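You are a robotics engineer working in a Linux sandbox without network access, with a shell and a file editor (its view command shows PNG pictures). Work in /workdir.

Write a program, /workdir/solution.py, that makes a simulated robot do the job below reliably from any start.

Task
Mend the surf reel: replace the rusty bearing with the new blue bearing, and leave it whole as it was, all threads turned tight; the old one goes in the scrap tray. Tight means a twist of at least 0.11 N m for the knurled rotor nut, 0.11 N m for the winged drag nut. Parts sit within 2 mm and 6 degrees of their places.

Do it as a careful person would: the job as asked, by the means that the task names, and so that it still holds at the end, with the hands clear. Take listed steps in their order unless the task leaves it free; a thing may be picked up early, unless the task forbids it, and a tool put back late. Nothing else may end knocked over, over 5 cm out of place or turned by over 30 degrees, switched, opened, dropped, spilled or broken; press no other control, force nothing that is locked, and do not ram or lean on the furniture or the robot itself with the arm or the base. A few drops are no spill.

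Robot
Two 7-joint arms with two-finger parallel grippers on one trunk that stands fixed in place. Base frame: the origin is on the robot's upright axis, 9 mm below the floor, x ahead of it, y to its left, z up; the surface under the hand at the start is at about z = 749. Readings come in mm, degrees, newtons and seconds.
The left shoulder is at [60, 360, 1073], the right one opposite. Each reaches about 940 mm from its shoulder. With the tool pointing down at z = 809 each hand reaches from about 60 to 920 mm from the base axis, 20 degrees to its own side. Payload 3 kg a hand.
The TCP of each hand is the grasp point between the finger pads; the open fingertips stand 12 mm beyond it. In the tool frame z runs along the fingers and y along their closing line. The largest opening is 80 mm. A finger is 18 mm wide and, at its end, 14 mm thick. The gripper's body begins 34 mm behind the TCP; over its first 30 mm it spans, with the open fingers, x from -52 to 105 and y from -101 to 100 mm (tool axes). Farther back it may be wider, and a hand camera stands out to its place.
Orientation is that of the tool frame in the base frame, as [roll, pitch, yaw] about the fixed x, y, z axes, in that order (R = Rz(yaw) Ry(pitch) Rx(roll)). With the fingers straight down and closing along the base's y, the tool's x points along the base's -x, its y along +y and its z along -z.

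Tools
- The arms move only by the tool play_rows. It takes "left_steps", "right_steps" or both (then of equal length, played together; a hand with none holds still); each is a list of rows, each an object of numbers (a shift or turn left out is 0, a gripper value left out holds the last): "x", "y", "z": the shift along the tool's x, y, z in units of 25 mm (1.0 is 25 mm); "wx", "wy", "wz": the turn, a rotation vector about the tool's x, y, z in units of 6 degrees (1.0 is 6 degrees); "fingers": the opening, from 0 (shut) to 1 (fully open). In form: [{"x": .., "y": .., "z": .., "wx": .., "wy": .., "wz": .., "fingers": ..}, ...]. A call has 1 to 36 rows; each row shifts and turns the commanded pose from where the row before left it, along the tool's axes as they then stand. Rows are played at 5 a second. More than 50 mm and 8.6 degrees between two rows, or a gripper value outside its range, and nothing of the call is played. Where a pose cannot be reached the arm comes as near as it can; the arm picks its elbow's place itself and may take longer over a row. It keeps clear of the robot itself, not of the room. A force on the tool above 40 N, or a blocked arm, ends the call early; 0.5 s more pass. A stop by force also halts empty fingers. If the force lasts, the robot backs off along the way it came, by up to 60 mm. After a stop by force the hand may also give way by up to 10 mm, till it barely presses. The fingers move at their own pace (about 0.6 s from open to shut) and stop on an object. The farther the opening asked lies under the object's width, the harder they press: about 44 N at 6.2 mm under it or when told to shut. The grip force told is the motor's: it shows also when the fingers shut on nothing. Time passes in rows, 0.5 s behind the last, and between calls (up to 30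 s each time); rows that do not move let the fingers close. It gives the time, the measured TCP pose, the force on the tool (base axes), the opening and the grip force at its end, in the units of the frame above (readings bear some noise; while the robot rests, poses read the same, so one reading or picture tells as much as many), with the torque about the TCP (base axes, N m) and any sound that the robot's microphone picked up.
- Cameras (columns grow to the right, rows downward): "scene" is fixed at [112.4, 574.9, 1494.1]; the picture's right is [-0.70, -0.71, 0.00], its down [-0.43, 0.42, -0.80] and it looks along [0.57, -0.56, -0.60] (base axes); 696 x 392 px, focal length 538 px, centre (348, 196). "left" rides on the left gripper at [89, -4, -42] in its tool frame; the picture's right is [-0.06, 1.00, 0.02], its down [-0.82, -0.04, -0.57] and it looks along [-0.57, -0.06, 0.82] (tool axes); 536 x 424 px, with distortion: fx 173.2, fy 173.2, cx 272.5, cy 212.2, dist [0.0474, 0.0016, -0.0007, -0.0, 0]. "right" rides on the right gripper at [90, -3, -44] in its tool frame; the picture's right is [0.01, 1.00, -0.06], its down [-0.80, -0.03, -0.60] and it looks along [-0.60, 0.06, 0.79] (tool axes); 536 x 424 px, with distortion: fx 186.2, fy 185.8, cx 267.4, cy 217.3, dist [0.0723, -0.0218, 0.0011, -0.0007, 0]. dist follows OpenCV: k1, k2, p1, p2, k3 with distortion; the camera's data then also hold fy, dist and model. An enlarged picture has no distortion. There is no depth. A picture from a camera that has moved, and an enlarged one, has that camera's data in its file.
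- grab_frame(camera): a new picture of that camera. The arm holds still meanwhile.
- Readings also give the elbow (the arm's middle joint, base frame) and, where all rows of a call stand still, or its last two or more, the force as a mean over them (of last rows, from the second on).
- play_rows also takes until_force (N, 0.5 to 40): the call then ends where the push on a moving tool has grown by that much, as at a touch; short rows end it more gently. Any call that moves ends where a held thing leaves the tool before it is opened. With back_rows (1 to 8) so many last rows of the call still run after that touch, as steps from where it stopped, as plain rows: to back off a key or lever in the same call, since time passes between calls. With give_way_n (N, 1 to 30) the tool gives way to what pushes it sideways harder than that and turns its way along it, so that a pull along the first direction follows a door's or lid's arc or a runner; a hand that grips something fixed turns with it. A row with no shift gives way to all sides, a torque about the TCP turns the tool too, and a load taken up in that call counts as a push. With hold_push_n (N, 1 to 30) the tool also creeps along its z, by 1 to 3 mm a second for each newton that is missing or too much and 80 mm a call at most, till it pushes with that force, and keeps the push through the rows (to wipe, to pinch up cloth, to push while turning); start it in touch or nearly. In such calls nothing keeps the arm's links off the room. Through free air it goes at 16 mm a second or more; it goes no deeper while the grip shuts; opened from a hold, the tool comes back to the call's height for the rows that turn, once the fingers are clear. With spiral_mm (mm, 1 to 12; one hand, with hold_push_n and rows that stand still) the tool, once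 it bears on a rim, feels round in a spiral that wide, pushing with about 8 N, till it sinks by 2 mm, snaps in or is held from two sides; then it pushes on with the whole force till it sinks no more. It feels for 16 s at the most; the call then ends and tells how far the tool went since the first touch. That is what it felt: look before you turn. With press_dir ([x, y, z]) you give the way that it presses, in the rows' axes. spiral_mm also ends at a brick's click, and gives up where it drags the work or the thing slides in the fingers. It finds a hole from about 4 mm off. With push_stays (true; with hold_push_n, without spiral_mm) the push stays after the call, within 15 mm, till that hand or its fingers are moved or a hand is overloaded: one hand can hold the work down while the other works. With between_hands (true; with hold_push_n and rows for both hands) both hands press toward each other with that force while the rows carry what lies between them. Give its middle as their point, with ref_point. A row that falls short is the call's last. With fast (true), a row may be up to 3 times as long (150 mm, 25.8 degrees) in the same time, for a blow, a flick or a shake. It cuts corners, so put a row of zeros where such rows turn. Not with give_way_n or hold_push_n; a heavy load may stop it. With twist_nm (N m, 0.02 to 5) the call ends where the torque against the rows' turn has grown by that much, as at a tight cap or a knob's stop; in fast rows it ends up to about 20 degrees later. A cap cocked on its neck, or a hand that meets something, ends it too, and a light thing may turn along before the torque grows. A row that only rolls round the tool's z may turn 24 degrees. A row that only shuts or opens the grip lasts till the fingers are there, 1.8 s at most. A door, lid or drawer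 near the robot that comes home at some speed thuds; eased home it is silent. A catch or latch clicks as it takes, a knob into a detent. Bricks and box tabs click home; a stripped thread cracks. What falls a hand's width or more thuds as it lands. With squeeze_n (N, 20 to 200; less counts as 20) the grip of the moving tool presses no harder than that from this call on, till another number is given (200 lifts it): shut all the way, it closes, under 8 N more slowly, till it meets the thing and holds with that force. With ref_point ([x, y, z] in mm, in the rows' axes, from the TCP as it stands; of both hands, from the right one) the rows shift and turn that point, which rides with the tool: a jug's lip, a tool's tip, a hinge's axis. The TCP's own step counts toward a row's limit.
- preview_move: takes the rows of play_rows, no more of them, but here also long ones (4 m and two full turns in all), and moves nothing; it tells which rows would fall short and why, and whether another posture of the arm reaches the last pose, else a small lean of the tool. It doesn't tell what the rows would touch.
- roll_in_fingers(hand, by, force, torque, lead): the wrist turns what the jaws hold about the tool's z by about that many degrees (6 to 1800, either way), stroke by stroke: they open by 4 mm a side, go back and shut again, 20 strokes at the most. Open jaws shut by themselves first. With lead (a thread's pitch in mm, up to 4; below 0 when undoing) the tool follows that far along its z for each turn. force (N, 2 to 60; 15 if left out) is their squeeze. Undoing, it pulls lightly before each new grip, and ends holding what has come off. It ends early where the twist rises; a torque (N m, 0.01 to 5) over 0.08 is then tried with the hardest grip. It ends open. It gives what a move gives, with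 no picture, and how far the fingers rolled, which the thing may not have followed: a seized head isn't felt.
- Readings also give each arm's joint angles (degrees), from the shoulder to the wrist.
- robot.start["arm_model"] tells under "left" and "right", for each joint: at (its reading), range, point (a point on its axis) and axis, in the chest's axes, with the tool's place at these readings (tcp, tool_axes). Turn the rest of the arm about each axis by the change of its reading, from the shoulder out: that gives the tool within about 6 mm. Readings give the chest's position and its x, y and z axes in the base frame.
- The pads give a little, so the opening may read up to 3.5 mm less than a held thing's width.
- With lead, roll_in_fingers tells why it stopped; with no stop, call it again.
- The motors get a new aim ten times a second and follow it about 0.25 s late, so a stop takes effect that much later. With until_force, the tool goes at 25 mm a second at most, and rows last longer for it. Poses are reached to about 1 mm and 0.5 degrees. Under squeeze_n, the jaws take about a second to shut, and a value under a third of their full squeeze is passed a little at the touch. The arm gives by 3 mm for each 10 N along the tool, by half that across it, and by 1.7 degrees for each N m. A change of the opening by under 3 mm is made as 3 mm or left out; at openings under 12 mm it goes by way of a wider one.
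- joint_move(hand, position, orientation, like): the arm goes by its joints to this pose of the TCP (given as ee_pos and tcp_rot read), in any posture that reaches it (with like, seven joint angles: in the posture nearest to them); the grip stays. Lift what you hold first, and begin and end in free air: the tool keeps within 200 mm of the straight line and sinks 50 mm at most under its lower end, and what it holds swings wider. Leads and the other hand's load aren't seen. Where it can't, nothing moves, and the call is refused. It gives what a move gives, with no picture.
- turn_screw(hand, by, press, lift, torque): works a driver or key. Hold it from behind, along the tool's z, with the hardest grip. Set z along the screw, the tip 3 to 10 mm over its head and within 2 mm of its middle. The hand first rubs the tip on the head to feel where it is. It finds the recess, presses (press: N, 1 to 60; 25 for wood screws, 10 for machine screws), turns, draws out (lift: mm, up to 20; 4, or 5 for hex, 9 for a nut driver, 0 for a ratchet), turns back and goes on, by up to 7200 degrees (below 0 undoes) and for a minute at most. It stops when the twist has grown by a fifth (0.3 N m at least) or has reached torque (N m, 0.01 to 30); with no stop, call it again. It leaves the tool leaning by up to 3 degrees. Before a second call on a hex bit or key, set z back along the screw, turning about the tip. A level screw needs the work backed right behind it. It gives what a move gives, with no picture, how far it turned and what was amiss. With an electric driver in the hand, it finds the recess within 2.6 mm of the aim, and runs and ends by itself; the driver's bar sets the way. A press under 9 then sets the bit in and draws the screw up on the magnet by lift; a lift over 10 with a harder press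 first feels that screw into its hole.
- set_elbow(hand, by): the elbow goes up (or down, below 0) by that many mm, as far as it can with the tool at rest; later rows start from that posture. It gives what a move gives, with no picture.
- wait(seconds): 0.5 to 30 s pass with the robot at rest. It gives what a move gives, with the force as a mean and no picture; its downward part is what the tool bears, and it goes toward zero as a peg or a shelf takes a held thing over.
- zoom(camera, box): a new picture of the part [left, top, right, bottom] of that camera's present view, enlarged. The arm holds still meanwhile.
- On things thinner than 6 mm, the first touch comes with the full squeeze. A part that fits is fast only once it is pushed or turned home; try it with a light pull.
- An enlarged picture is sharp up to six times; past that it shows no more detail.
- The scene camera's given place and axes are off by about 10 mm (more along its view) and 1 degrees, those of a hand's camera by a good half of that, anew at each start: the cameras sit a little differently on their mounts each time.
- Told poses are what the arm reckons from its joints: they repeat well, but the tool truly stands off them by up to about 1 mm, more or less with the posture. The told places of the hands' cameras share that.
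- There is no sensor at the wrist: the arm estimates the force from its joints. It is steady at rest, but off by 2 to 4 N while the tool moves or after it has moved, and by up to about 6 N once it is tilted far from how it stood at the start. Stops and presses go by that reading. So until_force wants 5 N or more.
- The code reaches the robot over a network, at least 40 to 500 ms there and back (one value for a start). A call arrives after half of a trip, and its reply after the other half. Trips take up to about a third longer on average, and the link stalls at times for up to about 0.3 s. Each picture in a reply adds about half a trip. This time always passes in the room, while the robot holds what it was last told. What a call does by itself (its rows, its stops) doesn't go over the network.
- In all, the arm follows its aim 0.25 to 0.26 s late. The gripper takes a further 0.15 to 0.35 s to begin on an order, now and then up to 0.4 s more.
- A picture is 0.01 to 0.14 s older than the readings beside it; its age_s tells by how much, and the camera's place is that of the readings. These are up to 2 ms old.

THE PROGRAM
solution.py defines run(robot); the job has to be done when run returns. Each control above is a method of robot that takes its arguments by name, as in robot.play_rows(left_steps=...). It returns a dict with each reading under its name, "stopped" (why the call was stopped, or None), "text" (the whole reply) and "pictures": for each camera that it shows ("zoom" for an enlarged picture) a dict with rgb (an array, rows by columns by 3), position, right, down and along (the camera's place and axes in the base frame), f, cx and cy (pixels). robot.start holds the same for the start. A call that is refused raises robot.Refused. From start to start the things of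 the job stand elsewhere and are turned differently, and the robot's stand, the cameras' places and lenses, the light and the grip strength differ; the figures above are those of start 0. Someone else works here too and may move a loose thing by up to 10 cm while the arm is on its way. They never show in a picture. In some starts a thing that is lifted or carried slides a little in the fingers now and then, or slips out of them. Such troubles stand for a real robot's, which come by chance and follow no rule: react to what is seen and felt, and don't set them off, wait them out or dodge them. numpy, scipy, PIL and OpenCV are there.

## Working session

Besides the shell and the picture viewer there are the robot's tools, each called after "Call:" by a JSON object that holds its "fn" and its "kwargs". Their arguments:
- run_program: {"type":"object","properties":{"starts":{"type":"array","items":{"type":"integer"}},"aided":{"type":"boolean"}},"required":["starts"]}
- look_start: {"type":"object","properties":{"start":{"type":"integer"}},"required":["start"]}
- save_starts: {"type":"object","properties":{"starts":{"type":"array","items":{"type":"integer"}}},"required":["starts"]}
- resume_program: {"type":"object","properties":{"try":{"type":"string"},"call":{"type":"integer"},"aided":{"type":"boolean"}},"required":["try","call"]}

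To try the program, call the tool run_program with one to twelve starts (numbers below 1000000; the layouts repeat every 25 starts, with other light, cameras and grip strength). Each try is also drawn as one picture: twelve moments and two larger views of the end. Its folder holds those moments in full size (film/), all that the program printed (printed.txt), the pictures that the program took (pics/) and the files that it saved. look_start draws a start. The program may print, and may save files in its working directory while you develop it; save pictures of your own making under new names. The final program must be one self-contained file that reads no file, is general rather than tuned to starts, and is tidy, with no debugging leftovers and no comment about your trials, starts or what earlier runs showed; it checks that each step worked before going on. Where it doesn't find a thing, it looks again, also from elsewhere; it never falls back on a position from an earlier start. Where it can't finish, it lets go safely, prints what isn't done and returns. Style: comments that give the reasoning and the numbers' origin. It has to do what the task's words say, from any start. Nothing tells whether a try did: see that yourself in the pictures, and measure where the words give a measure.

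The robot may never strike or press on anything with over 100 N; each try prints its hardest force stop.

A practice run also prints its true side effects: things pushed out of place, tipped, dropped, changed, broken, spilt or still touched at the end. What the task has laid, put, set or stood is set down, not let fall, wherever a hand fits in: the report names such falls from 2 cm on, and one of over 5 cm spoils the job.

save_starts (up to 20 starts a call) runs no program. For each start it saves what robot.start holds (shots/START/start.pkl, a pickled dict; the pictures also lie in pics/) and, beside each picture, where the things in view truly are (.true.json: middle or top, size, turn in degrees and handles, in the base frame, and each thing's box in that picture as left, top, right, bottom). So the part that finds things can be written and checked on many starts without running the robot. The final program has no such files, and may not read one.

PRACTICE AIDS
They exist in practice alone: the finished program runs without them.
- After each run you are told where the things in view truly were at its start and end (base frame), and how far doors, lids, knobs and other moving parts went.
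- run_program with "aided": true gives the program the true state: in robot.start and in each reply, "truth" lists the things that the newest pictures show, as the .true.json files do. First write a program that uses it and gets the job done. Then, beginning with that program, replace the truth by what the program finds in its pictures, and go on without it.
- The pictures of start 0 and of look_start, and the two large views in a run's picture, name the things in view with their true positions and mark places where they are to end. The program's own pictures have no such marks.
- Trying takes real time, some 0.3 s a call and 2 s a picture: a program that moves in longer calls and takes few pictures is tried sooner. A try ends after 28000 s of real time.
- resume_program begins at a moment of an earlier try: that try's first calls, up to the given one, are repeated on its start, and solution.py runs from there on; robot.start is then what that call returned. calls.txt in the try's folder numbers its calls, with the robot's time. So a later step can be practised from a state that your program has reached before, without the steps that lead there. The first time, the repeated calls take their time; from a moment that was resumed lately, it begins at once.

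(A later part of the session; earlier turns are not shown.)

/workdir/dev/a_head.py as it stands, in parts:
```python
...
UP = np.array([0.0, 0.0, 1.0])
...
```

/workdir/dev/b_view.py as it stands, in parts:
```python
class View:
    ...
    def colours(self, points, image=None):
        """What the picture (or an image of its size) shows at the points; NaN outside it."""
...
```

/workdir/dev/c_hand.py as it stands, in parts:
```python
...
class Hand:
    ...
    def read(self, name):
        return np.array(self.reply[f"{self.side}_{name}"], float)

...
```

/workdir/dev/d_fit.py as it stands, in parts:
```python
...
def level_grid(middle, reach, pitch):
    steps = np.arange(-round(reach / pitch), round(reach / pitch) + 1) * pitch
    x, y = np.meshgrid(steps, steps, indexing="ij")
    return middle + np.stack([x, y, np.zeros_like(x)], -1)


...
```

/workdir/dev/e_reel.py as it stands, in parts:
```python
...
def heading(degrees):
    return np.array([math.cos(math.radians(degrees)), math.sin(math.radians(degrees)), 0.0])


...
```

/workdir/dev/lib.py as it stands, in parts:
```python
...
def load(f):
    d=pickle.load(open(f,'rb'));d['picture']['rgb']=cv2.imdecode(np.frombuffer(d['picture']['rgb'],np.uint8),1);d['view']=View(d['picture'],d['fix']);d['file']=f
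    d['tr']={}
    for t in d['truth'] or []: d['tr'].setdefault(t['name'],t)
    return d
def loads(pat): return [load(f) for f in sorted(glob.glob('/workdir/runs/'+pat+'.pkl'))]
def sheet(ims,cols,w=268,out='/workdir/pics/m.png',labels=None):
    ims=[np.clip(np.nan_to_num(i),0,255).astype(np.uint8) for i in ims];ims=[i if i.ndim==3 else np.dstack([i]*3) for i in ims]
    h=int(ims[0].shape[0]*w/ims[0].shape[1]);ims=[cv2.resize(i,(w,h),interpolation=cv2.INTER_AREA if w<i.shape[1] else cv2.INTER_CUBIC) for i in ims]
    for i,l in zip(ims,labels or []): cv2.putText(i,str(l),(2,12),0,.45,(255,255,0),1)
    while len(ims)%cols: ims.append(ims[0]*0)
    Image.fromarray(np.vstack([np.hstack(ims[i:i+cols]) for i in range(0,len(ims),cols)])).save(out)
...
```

Call:
{"fn": "run_program", "kwargs": {"starts": [0,3], "aided": true}}

```text
start 0: the program ran to its end; ended at 45 s after 43 calls; force stops 0; side effects: none; picture: runs/049_start0/film.png
truly, at the start (base frame, mm): blue bearing middle [453.0, 65.0, 754.0], turned -21.0 degrees; surf reel rotor middle [607.0, 84.0, 861.0], turned -89.0 degrees; surf reel spool middle [599.0, 84.0, 881.0], turned -89.0 degrees; winged drag nut middle [599.0, 84.0, 915.0], turned -89.0 degrees; scrap tray top [666.0, -88.0, 753.0], turned -97.0 degrees
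truly, at the end (base frame, mm): blue bearing middle [453.0, 65.0, 754.0], turned -21.0 degrees; surf reel rotor middle [607.0, 84.0, 861.0], turned -89.0 degrees; surf reel spool middle [599.0, 84.0, 881.0], turned -89.0 degrees; winged drag nut middle [599.0, 84.0, 915.0], turned -89.0 degrees; scrap tray top [666.0, -88.0, 753.0], turned -97.0 degrees; brass drive gear middle [428.0, -517.0, 754.0], turned -64.0 degrees; pinion gear middle [479.0, -505.0, 756.0], turned -137.0 degrees; gear bridge middle [445.0, -410.0, 786.0], turned -110.0 degrees; twin grip handle middle [428.0, -635.0, 764.0], turned -101.0 degrees
True [0.  0.6 0.2] [-0.1  0.5  0.3]
True [-0.3  0.2  0.3] [-0.2  0.2  0.2]
True [-0.74  0.08  0.35] [-0.54  0.28  0.55]
True [-0.6 -0.2  0.6] [-0.4  0.1  0.2]
True [-0.7  1.1 -0.2] [-0.5  1.  -0.1]
True [-0.8  0.3  0.6] [-0.8  0.6  0.1]
[ 2.56  1.35 -0.92  0.43  0.44 -0.32] [598.81  84.23 904.97] [598.75  84.16 909.91] 0.05008094763730497
True [-0.21  0.27  0.13] [-0.31  0.37 -0.07]
True [-0.71  0.47  0.53] [-0.61  0.77 -0.17]
True [-1.41  1.07  0.43] [-0.91  0.97  0.23]
True [-0.51  0.17  0.13] [-0.41  0.47  0.23]
True [-0.81  0.87  1.03] [-0.71  0.97  0.63]
True [-0.41  0.37  0.03] [-0.41  0.67  0.03]
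True [-0.21  0.87  0.63] [-0.31  0.97  0.73]
True [-1.11  0.57 -0.07] [-0.81  0.37  0.23]

start 3: the program ran to its end; ended at 49 s after 43 calls; force stops 0; side effects: none; picture: runs/049_start3/film.png
truly, at the start (base frame, mm): blue bearing middle [540.0, 143.0, 739.0], turned 134.0 degrees; surf reel rotor middle [661.0, 46.0, 845.0], turned -95.0 degrees; surf reel spool middle [652.0, 47.0, 866.0], turned -95.0 degrees; winged drag nut middle [652.0, 47.0, 901.0], turned -116.0 degrees; scrap tray top [618.0, -129.0, 737.0], turned -114.0 degrees; scrap tray middle [618.0, -129.0, 744.0], turned -114.0 degrees
truly, at the end (base frame, mm): blue bearing middle [540.0, 143.0, 739.0], turned 134.0 degrees; surf reel rotor middle [661.0, 46.0, 845.0], turned -95.0 degrees; surf reel spool middle [652.0, 47.0, 866.0], turned -95.0 degrees; winged drag nut middle [652.0, 47.0, 901.0], turned -116.0 degrees; scrap tray top [618.0, -129.0, 737.0], turned -114.0 degrees; scrap tray middle [618.0, -129.0, 744.0], turned -114.0 degrees
True [-0.3 -0.5  0. ] [-0.2 -0.2  0.3]
True [-0.5 -0.7  0.3] [-0.5 -0.6  0.4]
True [-0.44 -0.02 -0.55] [-0.74 -0.42 -0.55]
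True [-0.5  0.4 -0.2] [-0.5  0.3  0. ]
True [-0.7  0.4 -0.4] [-0.5  0.1 -0.3]
True [-0.7  0.  -0.1] [-1.1 -0.2 -0.3]
[-2.55  0.29 -8.08  0.89  0.2   0.64] [652.52  47.15 889.54] [652.47  47.09 895.37] 0.05276553011764662
True [-1.12  0.15 -0.34] [-0.92  0.35 -0.54]
True [0.08 0.25 0.56] [-0.12  0.45  0.36]
True [-0.32  0.15  0.86] [-0.22  0.05  0.56]
True [-0.72  0.55 -0.04] [-0.62  0.45 -0.14]
True [-0.62 -0.85 -0.04] [-0.52 -0.65  0.06]
True [-0.22 -0.45  0.16] [-0.22 -0.15  0.06]
True [-0.42 -0.15  0.16] [-0.42  0.15  0.26]
True [-0.62  0.05 -0.44] [-0.62 -0.35 -0.14]
```

```bash
cd /workdir && cat > /tmp/t.py <<'E'
exec(open('/workdir/dev/lib.py').read())
ims=[]
for n in (0,3):
    D=loads(f'049_start{n}/v*stand');A=pickle.load(open(f'/workdir/runs/049_start{n}/A.pk','rb'));y=D[0]['tr']['surf reel rotor']['yaw']+90
    ex,ey=heading(y),heading(y+90)
    a,b=np.meshgrid(np.arange(-70,150,.5),np.arange(190,-30,-.5))
    for d,(u,w,o) in zip(D,((ex,ey,np.zeros(3)-80*ey+UP*6),(ex,UP,0*ey),(ey,UP,-40*ey+55*ex),(ex,UP,0*ey))):
        im=np.nan_to_num(d['view'].colours(A+o+a[...,None]*u+b[...,None]*w))
        im=255*(im/255)**.6
        g=(abs(a%20)<.1)|(abs(b%20)<.1);im[g]=im[g]*.6+np.array([100,100,0]);g=(a==0)|(b==0);im[g]=(255,0,0)
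        ims.append(im)
sheet(ims,4,440)
E
python3 /tmp/t.py
```

```text
(no output)
```

View /workdir/pics/m.png

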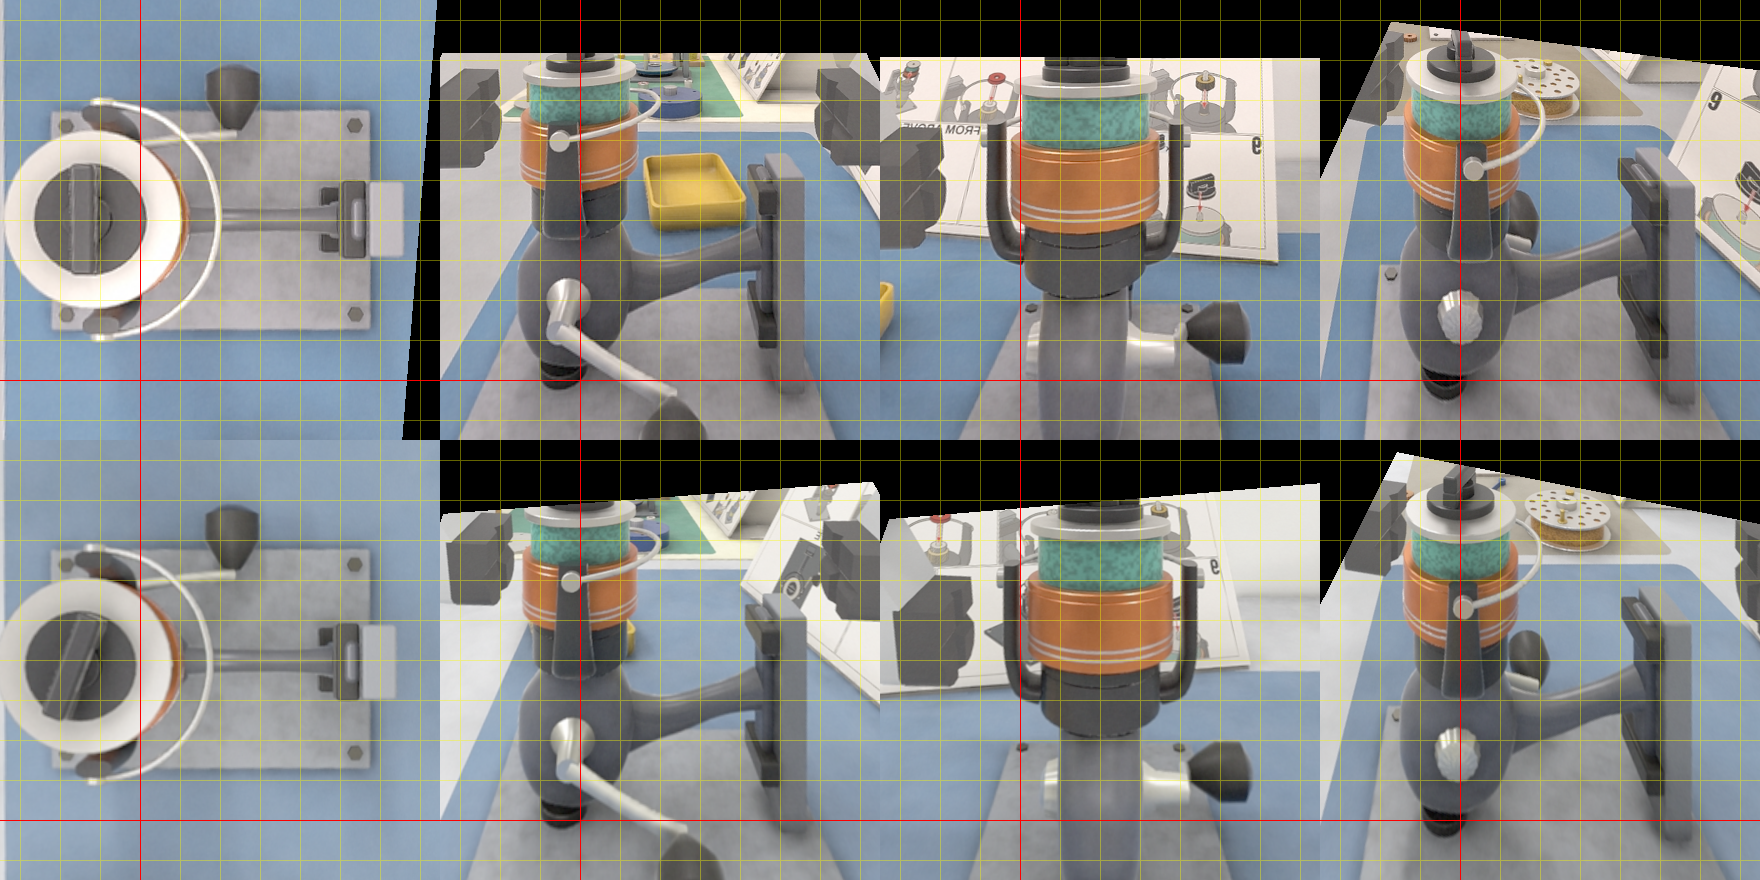

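```bash
cd /workdir && cat runs/038_start0/printed.txt | cut -c1-220; cat runs/039_start0/printed.txt | cut -c1-200; for r in 036 037; do sed -n '/^def run/,$p' runs/${r}_start0/solution.py; cat runs/${r}_start0/printed.txt | cut -c1-200; done
```

```text
[-0.4  0.3 -0.1] [ 0.1  0.6 -0.3] [-0.2  0.1  0.3] small
low 803.2 [599.   85.2 877.8] [ 0.2  0.7 -0.8] [0.1 0.1 2.3] 25.6 j7 -52.2  
0 -140 [-0.06, -0.13, 0.23] turn 808.0 [599.3  84.9 877.6] [0. 0. 0.] [-0.8 -0.8  2.3] 19.4 j7 -131.7 stopped in row 13 (left hand): the torque grew by  ([599.0, 84.0, 865.0], 0, [858.0, 871.0], 66.0)
[-0.2 -0.4  1. ] 1 -140 [-0.02, -0.1, 0.1] turn 816.7 [598.8  84.1 879.2] [-0.8 -0.4  0.8] [-5.9  2.7  6.7] 19.2 j7 -130.9  
[-0.2 -0.3  0.7] 2 -140 [0.01, -0.01, -0.02] turn 825.8 [598.8  84.1 879.2] [-0.8 -0.4  0.8] [-4.  -2.7  3.8] 18.9 j7 -129.7  
[-0.2 -0.2  0.9] 3 -140 [-0.02, -0.04, 0.04] turn 834.9 [598.8  84.3 879.3] [-0.8 -0.2  0.9] [-7.1 -1.   3.5] 18.9 j7 -129.1  
[0.6 0.3 0.7] 4 -140 [-0.07, 0.01, 0.07] turn 844.3 [598.9  84.2 878.9] [-0.7 -0.3  0.5] [-4.5 -2.5  1.3] 19.0 j7 -128.5  ([599.0, 84.0, 864.0], 0, [857.0, 870.0], 27.0)
[0.2 0.1 0.9] 5 -140 [-0.09, -0.02, 0.15] turn 853.5 [599.1  84.5 879.4] [-0.5 -0.   1. ] [-5.2 -0.5  0.9] 19.0 j7 -127.3  
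[0.3 0.5 1.1] 6 -140 [0.0, -0.01, 0.03] turn 862.5 [599.3  84.4 879.6] [0. 0. 0.] [-2.1  1.1  0.9] 19.0 j7 -127.0 stopped in row 13 (left hand): the torque grew by  ([599.0, 84.0, 863.0], 0, [857.0, 870.0], -173.0)
[ 0.2 -0.4  0. ] 7 -140 [-0.11, -0.11, 0.05] turn 871.1 [598.9  84.  878.4] [-0.7 -0.5  0. ] [-3.   0.5  2.9] 18.4 j7 -126.5  
[ 0.6 -0.2  0.3] 8 -140 [0.18, 0.02, -0.12] turn 880.4 [598.9  84.3 878.5] [-0.7 -0.2  0.1] [-3.9 -1.7  2.3] 19.0 j7 -126.1  ([599.0, 84.0, 863.0], 0, [856.0, 869.0], -14.0)
[-0.1  0.6 -0.3] 9 -140 [0.02, -0.1, 0.17] turn 889.0 [599.3  84.5 878.1] [-0.3 -0.  -0.3] [-4.3 -0.5  2.9] 19.2 j7 -125.3  
[ 0.2  0.8 -0.5] 10 -140 [-0.02, -0.08, 0.12] turn 898.1 [599.1  84.4 877.6] [-0.5 -0.1 -0.8] [-4.7 -0.5  1.2] 19.0 j7 -125.0  
[ 0.2 -0.1 -0.6] 11 -140 [-0.2, 0.07, 0.25] turn 907.4 [598.9  84.4 877.7] [0. 0. 0.] [-0.3  1.7  1. ] 18.7 j7 -124.6 stopped in row 13 (left hand): the torque grew by  ([599.0, 84.0, 862.0], 0, [855.0, 868.0], 45.0)
[0.5 0.2 0.4] 12 -115 [0.02, 0.03, 0.09] turn 916.9 [599.2  84.4 878.7] [0. 0. 0.] [-0.7 -1.3  1.1] 18.9 j7 -108.2 stopped in row 11 (left hand): the torque grew by  ([599.0, 84.0, 862.0], 0, [855.0, 868.0], -31.0)
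[0.4 0.2 0.3] 13 -79 [0.22, 0.22, -0.06] turn 924.0 [599.1  84.5 878.7] [0. 0. 0.] [ 0.1 -0.7  3.1] 19.0 j7 -82.3 stopped in row 7 (left hand): the torque grew by t ([599.0, 84.0, 862.0], 0, [855.0, 868.0], -59.0)
[ 0.  -0.   0.1] 14 -50 [-0.17, 0.07, -0.01] turn 929.3 [598.8  84.5 878.7] [0. 0. 0.] [-0.7 -1.   0.5] 19.0 j7 -52.4 stopped in row 2 (left hand): the torque grew by t ([599.0, 84.0, 862.0], 0, [855.0, 868.0], -59.0)
[ 0.1 -0.1  0.3] 15 -64 [0.08, 0.05, -0.01] turn 934.2 [598.9  84.4 879.1] [0. 0. 0.] [ 3.2 -2.9  2.6] 19.0 j7 -67.8 stopped in row 5 (left hand): the torque grew by t ([599.0, 84.0, 862.0], 0, [855.0, 868.0], -56.0)
[0.  0.8 0.6] 16 -55 [0.06, 0.32, 0.09] turn 939.3 [598.5  84.6 879.1] [0. 0. 0.] [ 0.6 -0.8  2.1] 19.0 j7 -57.0 stopped in row 3 (left hand): the torque grew by t ([599.0, 84.0, 861.0], 0, [855.0, 868.0], -61.0)
[-0.2  0.2  0.3] 17 -84 [0.15, 0.06, -0.09] turn 945.4 [598.7  84.8 879.1] [0. 0. 0.] [-0.8 -1.4  2.1] 19.0 j7 -82.9 stopped in row 7 (left hand): the torque grew by t ([599.0, 84.0, 862.0], 0, [855.0, 868.0], -60.0)
[-0.3 -0.6  0.3] 
-55 -100 200 True 19.0 Tz 0.2 0.1 0.22 0.05 d [ 0.04  0.    0.17 -1.   -1.6  -0.1 ] [] ([855.0, 868.0], -61.0) -84.0
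-55 -100 200 True 19.0 Tz 0.07 -0.1 0.15 -0.08 d [-0.01  0.11  0.23 -3.4   0.4  -0.8 ] [] ([855.0, 868.0], -61.0) -84.0
-55 -100 200 True 19.0 Tz 0.1 0.09 0.18 -0.03 d [ 0.01  0.18  0.21 -2.7  -0.4   0.5 ] [] ([855.0, 868.0], -61.0) -79.0
-55 -99 200 False 19.0 Tz 0.07 0.08 0.21 0.17 d [-0.03 -0.02  0.04 -0.3   0.2   0.  ] [] ([855.0, 868.0], -61.0) -75.0
-55 -100 200 True 19.0 Tz -0.02 -0.1 0.15 -0.02 d [-0.02 -0.06  0.17 -0.7   0.6  -0.1 ] [] ([855.0, 868.0], -61.0) -73.0
-100 -55 20 True 19.4 Tz -0.01 -0.02 0.15 -0.01 d [ 0.15 -0.11  0.16 -0.6   0.9  -0.9 ] [] ([855.0, 868.0], -61.0) -73.0
-100 -76 25 False 5.8 Tz -0.06 0.01 -0.09 -0.07 d [-0.25 -0.12 -0.02 -4.6   0.    3.7 ] [] ([855.0, 868.0], -61.0) -73.0
-100 -55 30 True 19.4 Tz 0.05 0.12 0.1 -0.01 d [ 0.    0.03  0.11 -3.8   0.4  -1.1 ] [] ([855.0, 868.0], -24.0) -75.0
-100 -55 36 True 19.4 Tz -0.03 0.06 -0.05 0.02 d [ 0.16  0.11 -0.07 -1.4  -0.1   0.6 ] [] ([855.0, 868.0], 21.0) -89.0
-100 -55 200 True 19.0 Tz 0.27 -0.03 0.08 0.04 d [ 0.2  -0.15  0.04 -2.2  -0.7   0.2 ] [] ([855.0, 868.0], 67.0) -97.0
-100 -55 200 True 19.0 Tz 0.14 0.13 -0.03 -0.03 d [ 0.06 -0.03  0.   -3.1   0.5   0.  ] [] ([855.0, 868.0], 112.0) -103.0
-100 -55 200 False 19.2 Tz 0.04 -0.02 0.05 0.03 d [-0.02  0.01  0.02 -0.2  -0.1   0.  ] [] ([856.0, 869.0], 156.0) -103.0
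-55 -100 200 True 19.0 Tz -0.01 -0.02 0.03 -0.14 d [ 0.12  0.24  0.17 -2.4   0.8  -0.8 ] [] ([855.0, 868.0], 111.0) -102.0
-55 -100 200 True 19.0 Tz -0.09 -0.02 -0.02 -0.04 d [ 0.08  0.27  0.02 -2.   -2.7  -0.2 ] [] ([855.0, 868.0], 66.0) -102.0
-55 -100 200 True 19.0 Tz -0.07 0.03 0.04 0.04 d [-0.18 -0.11  0.   -1.9   1.    1.  ] [] ([855.0, 868.0], 21.0) -102.0
-55 -100 200 True 19.0 Tz -0.02 -0.01 0.06 -0.01 d [-0.06  0.14  0.07 -2.8  -1.   -0.7 ] [] ([855.0, 868.0], -23.0) -102.0
-55 -100 200 True 19.0 Tz -0.05 -0.21 0.13 0.01 d [-0.04  0.13  0.12 -0.4  -0.5  -0.1 ] [] ([855.0, 868.0], -61.0) -102.0
def run(robot):
    L,Rr=setup(robot);L.yaw=0;L.sync()
    A=[599.2,84.2];T=749
    L.jaws(22);L.shift([0,0,70]);rep(L,'up','reel rotor')
    P=[529.3,35.3]
    L.move(P+[T+200],45,0,fingers=32);L.move(P+[T+40]);L.move(P+[T+21],step=8);L.jaws(0,squeeze_n=25);rep(L,'grip','knurled')
    L.move(P+[T+200]);L.move(A+[T+200],75);L.move(A+[T+191]);rep(L,'over','knurled');snap(robot,'left',A+[T+170],45)
    L.move(A+[T+146],step=4,until_force=6);rep(L,'shaft','knurled')
    L.move(A+[T+131.8],step=1.5,until_force=6);rep(L,'seat','knurled');snap(robot,'left',A+[T+120],45)
    for k in range(4):
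        L.move(A+[T+132]);L.move(A+[T+131.7],-195);rep(L,'turn','knurled')
        L.jaws(26);L.move(A+[T+132.5],75);L.jaws(0);rep(L,'back','knurled')
    snap(robot,'left',A+[T+120],45)
up 623.3 [598.6  49.3 960.3] [-1.2  1.3  0.3] [0.  0.7 0.9] 22.1 j7 18.5  ([607.0, 84.0, 861.0], 0, [833.0, 889.0], -90.0)
grip 629.3 [529.2  36.2 769.9] [-0.1  0.9 -0.1] [ 0.2 -0.1  2.6] 19.2 j7 54.9  ([529.0, 36.0, 755.0], 1, [749.0, 762.0], -89.0)
over 633.0 [598.6  85.5 940.2] [-0.6  1.3  0.2] [-1.5  0.5  0.7] 19.2 j7 85.5  ([598.0, 85.0, 926.0], 1, [919.0, 932.0], -59.0)
shaft 636.2 [598.4  84.8 894.7] [-0.8  0.6 -0.3] [-1.8  0.6  0.4] 19.2 j7 82.5  ([598.0, 85.0, 880.0], 1, [874.0, 887.0], -59.0)
seat 639.1 [599.2  84.5 882.3] [0. 0. 0.] [-0.9  1.1  3.2] 19.0 j7 81.8 stopped in row 10 (left hand): the force on the to ([599.0, 84.0, 868.0], 0, [861.0, 874.0], -59.0)
turn 643.3 [598.6  84.4 881.5] [-0.6  0.2  0.8] [ 2.9 -3.1  1.1] 19.0 j7 -166.1  ([599.0, 84.0, 867.0], 0, [860.0, 873.0], 32.0)
back 649.4 [599.   84.7 882.6] [-0.2  0.5  1.1] [1.2 0.2 1.3] 19.0 j7 82.8  ([599.0, 84.0, 867.0], 0, [860.0, 873.0], 32.0)
turn 653.5 [598.3  84.3 881.8] [-0.9  0.1  1.1] [0.  1.5 2.1] 19.0 j7 -166.2  ([599.0, 84.0, 866.0], 0, [860.0, 873.0], 122.0)
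back 660.1 [599.4  84.4 883.3] [0.2 0.2 1.8] [ 2.  -2.1  3. ] 19.0 j7 82.6  ([599.0, 84.0, 866.0], 0, [859.0, 873.0], 122.0)
turn 664.1 [598.2  84.7 882.4] [-1.   0.5  1.7] [-0.7  0.4  3.2] 19.4 j7 -166.1  ([599.0, 84.0, 865.0], 0, [859.0, 872.0], -143.0)
back 671.4 [599.   84.7 884.2] [-0.2  0.5  2.7] [0.3 0.2 0.6] 5.8 j7 82.5  ([599.0, 84.0, 865.0], 0, [859.0, 872.0], -143.0)
turn 675.4 [598.5  84.3 884.1] [-0.7  0.1  3.4] [ 0.6 -0.7  3.8] 5.8 j7 -166.4  ([599.0, 84.0, 865.0], 0, [859.0, 872.0], 166.0)
back 682.3 [599.   84.9 884.9] [-0.2  0.7  3.4] [-1.7 -0.4  3.1] 5.8 j7 82.5  ([599.0, 84.0, 865.0], 0, [859.0, 872.0], 166.0)
def run(robot):
    L,Rr=setup(robot);L.yaw=75;L.sync()
    A=[599.2,84.2];T=749
    L.jaws(26);L.move(A+[T+190],75,0)
    e=lambda:print((L.pos-L.aim_p).round(1),end=' ')
    for k in range(4):
        L.move(A+[T+190],-195);e();L.move(A+[T+190],75);e()
    print('roll only')
    for k in range(4):
        L.jaws(0);e();L.jaws(26);e()
    print('jaws only')
    L.move(A+[T+160]);e()
    for k in range(4):
        L.jaws(0);e();L.jaws(26);e()
    print('jaws on shaft')
    for k in range(3):
        L.jaws(0);L.move(A+[T+158]);e();L.jaws(26);e();L.move(A+[T+160]);e()
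    print('push on shaft')
    for k in range(3):
        L.jaws(0);L.move(A+[T+162]);e();L.jaws(26);e();L.move(A+[T+160]);e()
    print('pull on shaft')
    for k in range(3):
        L.jaws(0);L.move(A+[T+158]);e();L.move(A+[T+160]);e();L.jaws(26);e()
    print('push, relax on shaft')
[-0.7  0.1  0.6] [0.  0.1 0.2] [0.  0.3 0.4] [-0.4 -0.3  0. ] [-0.9  0.1  0.4] [-0.2  0.1  0.6] [-0.4  0.7  0. ] [-0.2  0.4 -0.2] roll only
[-0.4  0.2 -0.1] [-0.4  0.2 -0.1] [-0.4  0.3 -0.1] [-0.4  0.4 -0.1] [-0.4  0.4 -0.1] [-0.4  0.4 -0.1] [-0.4  0.4 -0.1] [-0.4  0.4 -0.1] jaws only
[-0.2 -0.1  0.3] [-0.3  0.  -0.4] [-0.3  0.  -0.3] [-0.3  0.  -0.3] [-0.3  0.  -0.3] [-0.3  0.  -0.4] [-0.3  0.  -0.3] [-0.3  0.  -0.4] [-0.3  0.  -0.3] jaws on shaft
[-0.3  0.   1.6] [-0.3 -0.2  0.3] [-0.3 -0.3  0.5] [-0.2 -0.3  2.5] [-0.2 -0.3  2.4] [-0.2 -0.3  0.5] [-0.2 -0.3  2.5] [-0.3 -0.1  0.3] [-0.3 -0.2  0.7] push on shaft
[-0.3 -0.2 -1.3] [-0.3 -0.3  0.6] [-0.2 -0.4 -0.1] [-0.1 -0.4 -2. ] [-0.1 -0.5 -1.9] [-0.1 -0.4  0. ] [-0.1 -0.4 -1.9] [-0.1 -0.4 -1.9] [-0.1 -0.4  0. ] pull on shaft
[-0.1 -0.4  2.1] [-0.1 -0.4  0.1] [-0.1 -0.4  0. ] [-0.1 -0.4  2.1] [-0.1 -0.4  0.1] [-0.1 -0.4  0.1] [-0.1 -0.4  2.1] [-0.1 -0.4  0.1] [-0.1 -0.4  0. ] push, relax on shaft
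```

```bash
cd /workdir && for r in 030 032 033 034 035 019; do echo == $r; cat runs/${r}_start0/printed.txt | cut -c1-190 | grep -v "^{" | head -32; done
```

```text
== 030
[-0.5 -0.4 -0.2] [0.7 0.9 3.7] 20.3
20 4.0 [-0.2  0.4 -3.2] [ 2.6  0.8 -9.3] [0.02, 0.48, -0.11] 20.3 ([599.0, 84.0, 843.0], 0, [837.0, 849.0], -70.0)
-40 7.0 [ 0.1 -0.3 -3.2] [-1.   2.4 -8.2] [0.02, 0.31, -0.07] 20.3 ([599.0, 84.0, 845.0], 0, [839.0, 850.0], -104.0)
40 10.0 [ 0.3  0.5 -3.9] [-1.3 -3.6 -9.5] [0.01, 0.3, 0.0] 20.3 ([599.0, 84.0, 847.0], 0, [842.0, 853.0], -64.0)
-40 14.0 [ 0.3 -0.2 -4.8] [ -1.5  -0.6 -12.1] [0.07, 0.57, -0.16] 20.3 ([599.0, 84.0, 850.0], 0, [845.0, 856.0], -103.0)
40 20.0 [ 0.3  0.2 -4.7] [ -2.5  -0.3 -17.7] [-0.19, 0.3, 0.01] 20.3 ([599.0, 84.0, 856.0], 0, [851.0, 862.0], -63.0)
-40 28.0 [ 0.4 -0.3 -5.1] [ -6.2   0.5 -17.5] [0.01, 0.45, -0.05] 20.3 ([599.0, 84.0, 863.0], 0, [858.0, 869.0], -103.0)
== 032
-180.06905988684784 -20.2002127506262 [47.8, 43.5, -12.1, 89.8, -8.3, 32.0, -133.5]
mv 499.5 [452.9  64.5 949.6] [-0.1 -0.5  0.6] [ 0.1 -0.5  0.4] 32.3 j7 36.3  
[74.8, 0.8, -37.9, 137.6, 1.1, 41.6, 36.3]
dn 500.9 [452.7  64.7 789.6] [-0.3 -0.3  0.6] [-0.9 -1.   2. ] 32.3 j7 14.7  
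settle 501.7 [453.   64.9 788.3] [ 0.  -0.1 -0.7] [-0.9  0.6  0. ] 32.3 j7 15.3  
[179.8, 0.2, 180.0]
settle 502.4 [452.7  64.7 789.4] [-0.3 -0.3  0.4] [0.1 1.1 0.7] 32.3 j7 14.7  
[-179.8, -0.1, -180.0]
settle 503.2 [453.4  65.8 789.3] [0.4 0.8 0.3] [-0.1  0.7 -0.3] 32.3 j7 14.6  
[-179.8, -0.1, -180.0]
low 504.4 [453.   66.  763.8] [ 0.   1.  -0.2] [-1.5  0.7  1.9] 32.3 j7 12.1  
shut 505.8 [453.2  66.1 763.7] [ 0.2  1.1 -0.3] [-1.9  0.5  1.4] 21.1 j7 12.6  
rot 508.9 [453.8  66.1 764.4] [0.8 1.1 0.4] [-0.8 -0.2  0.8] 34.1 j7 -60.2  
shut 510.5 [453.4  65.8 764.3] [0.4 0.8 0.3] [-1.4  0.   1. ] 21.1 j7 -60.1  
grip 514.4 [453.2  65.1 764. ] [0.2 0.1 0. ] [0.5 0.8 0.8] 21.0 j7 12.9  ([453.0, 65.0, 754.0], 0, [749.0, 760.0], -21.0)
over 518.6 [600.7  84.3 936.1] [1.5 0.1 0.1] [0.3 1.6 1.5] 21.0 j7 13.3  
settle 519.4 [599.2  83.8 936.2] [ 0.  -0.4  0.2] [-0.8  0.6  2.5] 21.0 j7 13.8  
settle 520.3 [598.4  84.3 935.1] [-0.8  0.1 -0.9] [-1.1  0.7  2.3] 21.0 j7 13.3  
shaft 524.1 [598.9  84.2 890.2] [-0.3  0.  -0.8] [-1.6 -1.1  1.3] 21.0 j7 10.8  ([599.0, 84.0, 880.0], 1, [875.0, 886.0], -20.0)
138 524.9 [598.7  83.9 886.5] [-0.5 -0.3 -0.5] [-0.8  0.   2.2] 21.0 j7 10.7  
137 525.7 [598.7  84.1 885.3] [-0.5 -0.1 -0.7] [-0.3  0.6  2.6] 21.0 j7 10.6  
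136 526.5 [598.6  83.9 884.2] [-0.6 -0.3 -0.8] [-0.4  1.1  2.7] 21.0 j7 10.6  
135 527.2 [598.6  83.9 884.2] [-0.6 -0.3  0.2] [-0.5  1.4  4.8] 21.0 j7 10.6  
134 528.0 [598.7  84.  883.8] [-0.5 -0.2  0.8] [-1.3  1.8  6.3] 21.0 j7 10.5  
133 528.8 [598.7  84.  883.8] [-0.5 -0.2  1.8] [-1.9  1.6  7.2] 21.0 j7 10.5  
132.3 529.5 [598.8  84.1 883.7] [-0.4 -0.1  2.4] [-2.2  2.1  8.3] 21.0 j7 10.5  
end 529.5 [598.8  84.1 883.7] [-0.4 -0.1  2.4] [-2.2  2.1  8.3] 21.0 j7 10.5  ([599.0, 84.0, 874.0], 1, [868.0, 880.0], -20.0)
== 033
131.5 531.0 [598.8  84.3 882. ] [-0.4  0.1  1.5] [-0.5 -1.1  6.5] 21.0 j7 -17.2  ([599.0, 84.0, 872.0], 1, [867.0, 878.0], -50.0)
131 532.5 [598.8  84.4 881.3] [-0.4  0.2  1.3] [-1.   0.   5.9] 21.0 j7 9.4  ([599.0, 84.0, 872.0], 1, [866.0, 877.0], -20.0)
130.5 533.9 [598.8  84.5 880.7] [-0.4  0.3  1.2] [-1.6 -1.5  6.2] 21.0 j7 -17.3  ([599.0, 84.0, 871.0], 1, [865.0, 877.0], -50.0)
up 536.7 [598.4  84.5 948.9] [-0.8  0.3 -0.1] [-1.8 -1.1  2.3] 33.9 j7 -13.7  ([599.0, 84.0, 871.0], 1, [865.0, 877.0], -51.0)
tilt 540.6 [597.5  83.8 953. ] [-0.8  0.1 -0.3] [0.  0.9 3.3] 33.9 j7 -73.7  
[66.0, 16.9, -35.1, 124.4, -52.1, 33.0, -73.7]
low 542.2 [597.8  83.6 878.2] [-0.5 -0.1 -0.1] [1.2 0.6 0.9] 33.9 j7 -66.3  
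grip 543.3 [597.7  83.3 877.9] [-0.6 -0.4 -0.4] [-0.5  0.2  0.3] 20.6 j7 -66.7  ([599.0, 84.0, 871.0], 1, [865.0, 877.0], -51.0)
120 544.8 [597.7  83.1 877.4] [-0.8 -0.3  4.1] [-2.8  1.8 12.7] 20.6 j7 -62.2  ([599.0, 84.0, 870.0], 1, [864.0, 876.0], -30.0)
[64.5, 30.5, -31.5, 116.3, -38.5, 41.4, -62.2]
114 546.9 [597.6  84.2 872.7] [-0.6  0.2  5.4] [-4.9  1.7 15. ] 20.6 j7 -62.4  ([599.0, 84.0, 866.0], 1, [860.0, 871.0], -70.0)
[68.7, 30.4, -45.1, 124.8, -75.0, 5.5, -62.4]
108 548.9 [597.8  83.1 866.6] [-0.7 -0.3  5.3] [-5.8  2.8 17.3] 20.6 j7 -61.4  ([599.0, 84.0, 860.0], 1, [854.0, 865.0], -30.0)
[64.2, 31.8, -31.3, 116.2, -38.8, 40.1, -61.4]
103 551.0 [597.6  83.9 861. ] [-0.6 -0.1  4.7] [-6.5  2.1 17. ] 20.6 j7 -60.5  ([599.0, 84.0, 854.0], 1, [848.0, 860.0], -70.0)
[68.9, 32.7, -45.4, 124.0, -75.5, 4.5, -60.5]
grip 555.1 [598.4  83.7 864.1] [ 0.1  0.  -1.1] [ 0.1 -0.5  1.7] 20.6 j7 -64.9  ([599.0, 84.0, 854.0], 1, [848.0, 860.0], -70.0)
99 556.6 [598.7  83.7 863.3] [0.2 0.3 3.1] [-2.6  2.3 12. ] 20.6 j7 -61.2  ([599.0, 84.0, 853.0], 1, [848.0, 859.0], -50.0)
102.13877359882053
95 558.6 [598.3  84.  860. ] [ 0.1 -0.   3.8] [ 0.4  1.2 14.6] 20.6 j7 -60.5  ([599.0, 84.0, 850.0], 0, [844.0, 855.0], -90.0)
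98.84402203129036
92 560.7 [598.5  83.9 856.3] [-0.   0.5  3.1] [ 2.5  0.1 11.8] 20.6 j7 -60.5  ([599.0, 84.0, 846.0], 1, [841.0, 852.0], -50.0)
95.14061400257333
90 562.8 [597.8  84.1 855. ] [-0.4  0.1  3.8] [ 0.   0.2 13.8] 20.6 j7 -59.3  ([599.0, 84.0, 845.0], 0, [839.0, 850.0], -90.0)
93.84412672970961
88 564.8 [598.6  83.6 854.7] [0.1 0.2 5.5] [ 0.1  5.2 20. ] 20.6 j7 -61.3  ([599.0, 84.0, 845.0], 1, [839.0, 850.0], -50.0)
93.53462972692193
end 566.9 [597.8  83.3 863.9] [-0.5 -0.4 -1.3] [0.1 0.8 1.5] 33.8 j7 -65.5  ([599.0, 84.0, 845.0], 0, [839.0, 850.0], -51.0)
== 034
open 569.3 [597.9  83.9 870.3] [-0.8  0.3  0.3] [0.7 1.8 1.7] 13.8 j7 -62.3  
touch 571.3 [598.6  84.3 865.4] [0. 0. 0.] [-0.5  2.1  0.4] 13.8 j7 -62.1 stopped in row 7 (left hand): the force on the too 
101.421097687415
press 573.2 [598.7  84.1 862.5] [0.  0.5 6.5] [-3.   4.9 17.5] 13.8 j7 -62.0  ([599.0, 84.0, 842.0], 0, [837.0, 848.0], -51.0)
98.52383052112634
up 576.2 [598.8  83.3 954.1] [0. 0. 0.] [ 0.7 -0.1  1.9] 43.7 j7 -67.9  ([599.0, 84.0, 842.0], 0, [837.0, 848.0], -51.0)
low 579.3 [598.4 -17.3 871. ] [0. 0. 0.] [-1.2  1.5  1.4] 43.7 j7 -57.5  
     | left hand out of reach, approached as far as the arm can: row 1 (row 1: the arm would meet the other arm; short by 8.0 mm and 0.0 degrees)
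grip 581.5 [598.4 -17.2 870.9] [ 0.   0.1 -0.1] [-1.1  1.5  1.5] 0.0 j7 -57.5  ([599.0, -15.0, 754.0], 0, [749.0, 759.0], -89.0)
over 584.5 [598.8  82.9 935. ] [ 0.9  0.2 -0.3] [0.6 0.3 2.1] 0.0 j7 -71.3  ([599.0, -15.0, 754.0], 0, [749.0, 759.0], -89.0)
shaft 586.0 [598.5  82.9 929.9] [0. 0. 0.] [-0.1  0.7  2.1] 0.0 j7 -71.0 stopped in row 3 (left hand): the force on the too ([599.0, -15.0, 754.0], 0, [749.0, 759.0], -89.0)
seat 587.2 [598.4  83.1 929.9] [0. 0. 0.] [0.3 0.4 2.7] 0.0 j7 -70.5 stopped in row 3 (left hand): the force on the too ([599.0, -15.0, 754.0], 0, [749.0, 759.0], -89.0)
167.63223169201672
up 589.5 [597.5  82.7 952.1] [0. 0. 0.] [ 1.  -0.3  0.3] 43.5 j7 -71.7  ([599.0, -15.0, 754.0], 0, [749.0, 759.0], -89.0)
[{'name': 'surf reel rotor', 'centre': [648.0, 203.0, 777.0], 'size': [80.0, 64.0, 56.0], 'yaw': -90.0, 'tilt': 0, 'foot_top_z': [749.0, 805.0]}, {'name': 'knurled rotor nut', 'centre': [529
== 035
away 579.8 [ 499.9 -420.6 1150.7] [-0.1 -0.6  0.7] [0.  0.1 0.3] 80.0 j7 -12.3  
low 584.6 [598.7 -16.3 764.9] [ 0.4  0.5 -0.4] [ 0.5 -1.3  2.7] 43.7 j7 -54.7  
grip 586.6 [598.7 -16.3 764.9] [ 0.4  0.5 -0.4] [ 0.4 -1.1  2.7] 32.3 j7 -54.7  ([599.0, -15.0, 754.0], 0, [749.0, 759.0], -88.0)
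over 591.0 [597.7  82.3 935. ] [-0.2 -0.4 -0.3] [ 0.8 -0.5  0.7] 32.3 j7 -71.1  ([599.0, 83.0, 924.0], 0, [918.0, 929.0], -110.0)
shaft 593.7 [598.4  82.4 889.6] [ 0.5 -0.3 -0.7] [-1.5  0.3  2.1] 32.3 j7 -68.4  ([599.0, 83.0, 878.0], 0, [873.0, 884.0], -110.0)
seat 598.4 [598.1  82.9 856. ] [0. 0. 0.] [-0.1  0.9  1.6] 32.3 j7 -66.3 stopped in row 20 (left hand): the force on the to ([599.0, 84.0, 845.0], 0, [840.0, 850.0], -110.0)
93.73218683199559
up 600.8 [598.1  82.6 952.1] [ 0.2 -0.1 -0.2] [ 0.6 -0.4  1.9] 44.3 j7 -72.0  ([599.0, 84.0, 845.0], 0, [840.0, 850.0], -110.0)
grip 608.8 [640.9 169.  807.1] [0.6 0.1 0.1] [ 0.   0.4 -1.2] 7.0 j7 -1.8  ([647.0, 204.0, 777.0], 1, [748.0, 806.0], -90.0)
over 612.4 [599.6  49.2 978.8] [ 0.4  0.3 -0.2] [-0.7  0.2  2.1] 7.0 j7 19.1  ([606.0, 85.0, 949.0], 1, [920.0, 977.0], -90.0)
shaft 616.2 [599.1  48.6 924. ] [-0.1 -0.3  0. ] [-0.9  0.3  1.2] 7.0 j7 17.0  ([606.0, 84.0, 894.0], 1, [866.0, 923.0], -90.0)
seat 620.9 [599.9  48.2 890.1] [0. 0. 0.] [-1.1 -0.1  2.6] 7.0 j7 14.9 stopped in row 20 (left hand): the force on the to ([607.0, 84.0, 861.0], 1, [832.0, 890.0], -90.0)
== 019
 t=352.8 p=[599.2, 85.4, 880.5] rot=[-179.9, 0.1, 89.8] F=[0.3, 1.2, 5.0] T=[0.03, 0.11, 0.13] w=25.3 g=0.0 j7=-51.9 stop=
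undo t=357.7 p=[598.9, 84.1, 881.0] rot=[-179.9, 0.1, -126.0] F=[0.4, 1.1, 3.5] T=[0.02, 0.28, 0.27] w=19.4 g=25.8 j7=81.2 stop=
       [('surf ree', [608.0, 84.0, 861.0], -88.0, 0, [833.0, 889.0]), ('knurled ', [599.0, 84.0, 866.0], -60.0, 0, [859.0, 872.0])]
undo t=364.8 p=[598.6, 85.2, 881.2] rot=[-179.7, 0.1, -78.3] F=[1.5, 2.5, 3.4] T=[-0.06, 0.12, 0.25] w=19.4 g=25.4 j7=118.9 stop=
       [('surf ree', [608.0, 84.0, 861.0], -88.0, 0, [833.0, 889.0]), ('knurled ', [599.0, 84.0, 866.0], -157.0, 0, [860.0, 873.0])]
undo t=372.0 p=[598.7, 85.2, 881.2] rot=[-179.7, 0.3, -78.5] F=[1.4, 1.1, 0.4] T=[-0.04, -0.03, -0.06] w=19.2 g=26.5 j7=119.2 stop=
       [('surf ree', [608.0, 84.0, 861.0], -88.0, 0, [833.0, 889.0]), ('knurled ', [599.0, 84.0, 867.0], 108.0, 0, [861.0, 874.0])]
undo t=378.9 p=[598.3, 84.7, 882.5] rot=[-179.5, 0.2, -78.5] F=[2.5, 1.6, 0.1] T=[0.08, 0.42, -0.02] w=19.0 g=25.7 j7=119.5 stop=
       [('surf ree', [608.0, 84.0, 861.0], -88.0, 0, [833.0, 889.0]), ('knurled ', [599.0, 84.0, 868.0], 12.0, 1, [861.0, 874.0])]
pull t=380.9 p=[598.5, 84.3, 885.2] rot=[-179.6, 0.3, -78.7] F=[0.0, 2.8, 0.9] T=[-0.21, 0.17, 0.08] w=19.0 g=25.2 j7=119.5 stop=
 t=382.2 p=[597.4, 82.9, 895.2] rot=[-179.6, 0.2, -78.8] F=[-0.2, 1.2, 1.2] T=[-0.21, 0.31, 0.0] w=19.0 g=25.9 j7=119.1 stop=
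     T surf reel rotor [608.0, 84.0, 861.0] [80.0, 64.0, 56.0] -88.0 0 [833.0, 889.0]
     T knurled rotor nut [598.0, 82.0, 880.0] [21.0, 21.0, 13.0] 12.0 1 [874.0, 887.0]
     T winged drag nut [560.0, 200.0, 758.0] [34.0, 34.0, 19.0] 0.0 0 [749.0, 768.0]
```

```bash
cd /workdir && cat > /tmp/t.py <<'E'
exec(open('/workdir/dev/lib.py').read())
ims=[]
for f in ['049_start0/*map','049_start3/*map','048_start4/*map','048_start6/*map','048_start7/*map','048_start11/*map','047_start1/v009*','047_start2/v009*']:
    d=loads(f)[0];t=d['tr']['surf reel spool'];A=np.array(t['centre'][:2]+[t['foot_top_z'][1]-157])
    g=level_grid(A,400,2.5)[20:250];im=d['view'].colours(g)
    L=np.log(cv2.GaussianBlur(im,(0,0),1.0)+20)
    e=np.sqrt(sum(x**2 for x in np.gradient(L,axis=(0,1)))).max(-1)
    print(f,np.nanpercentile(e[30:90,60:260],[50,75,90,95]).round(3)*100)
    o=np.nan_to_num(im).copy();o[~(e<.03)]=(255,0,0);ims+= [im[::-1,::-1],o[::-1,::-1]]
sheet(ims,4,440)
E
python3 /tmp/t.py
```

```text
049_start0/*map [0.5 0.7 0.9 1.1]
049_start3/*map [0.4 0.6 0.7 0.8]
048_start4/*map [0.4 0.6 0.8 0.9]
048_start6/*map [0.5 0.7 0.9 1. ]
048_start7/*map [0.6 0.8 1.2 1.7]
048_start11/*map [ 0.5  1.1  5.2 11.1]
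047_start1/v009* [0.4 0.6 0.8 0.9]
047_start2/v009* [0.5 0.7 0.9 1.1]
```

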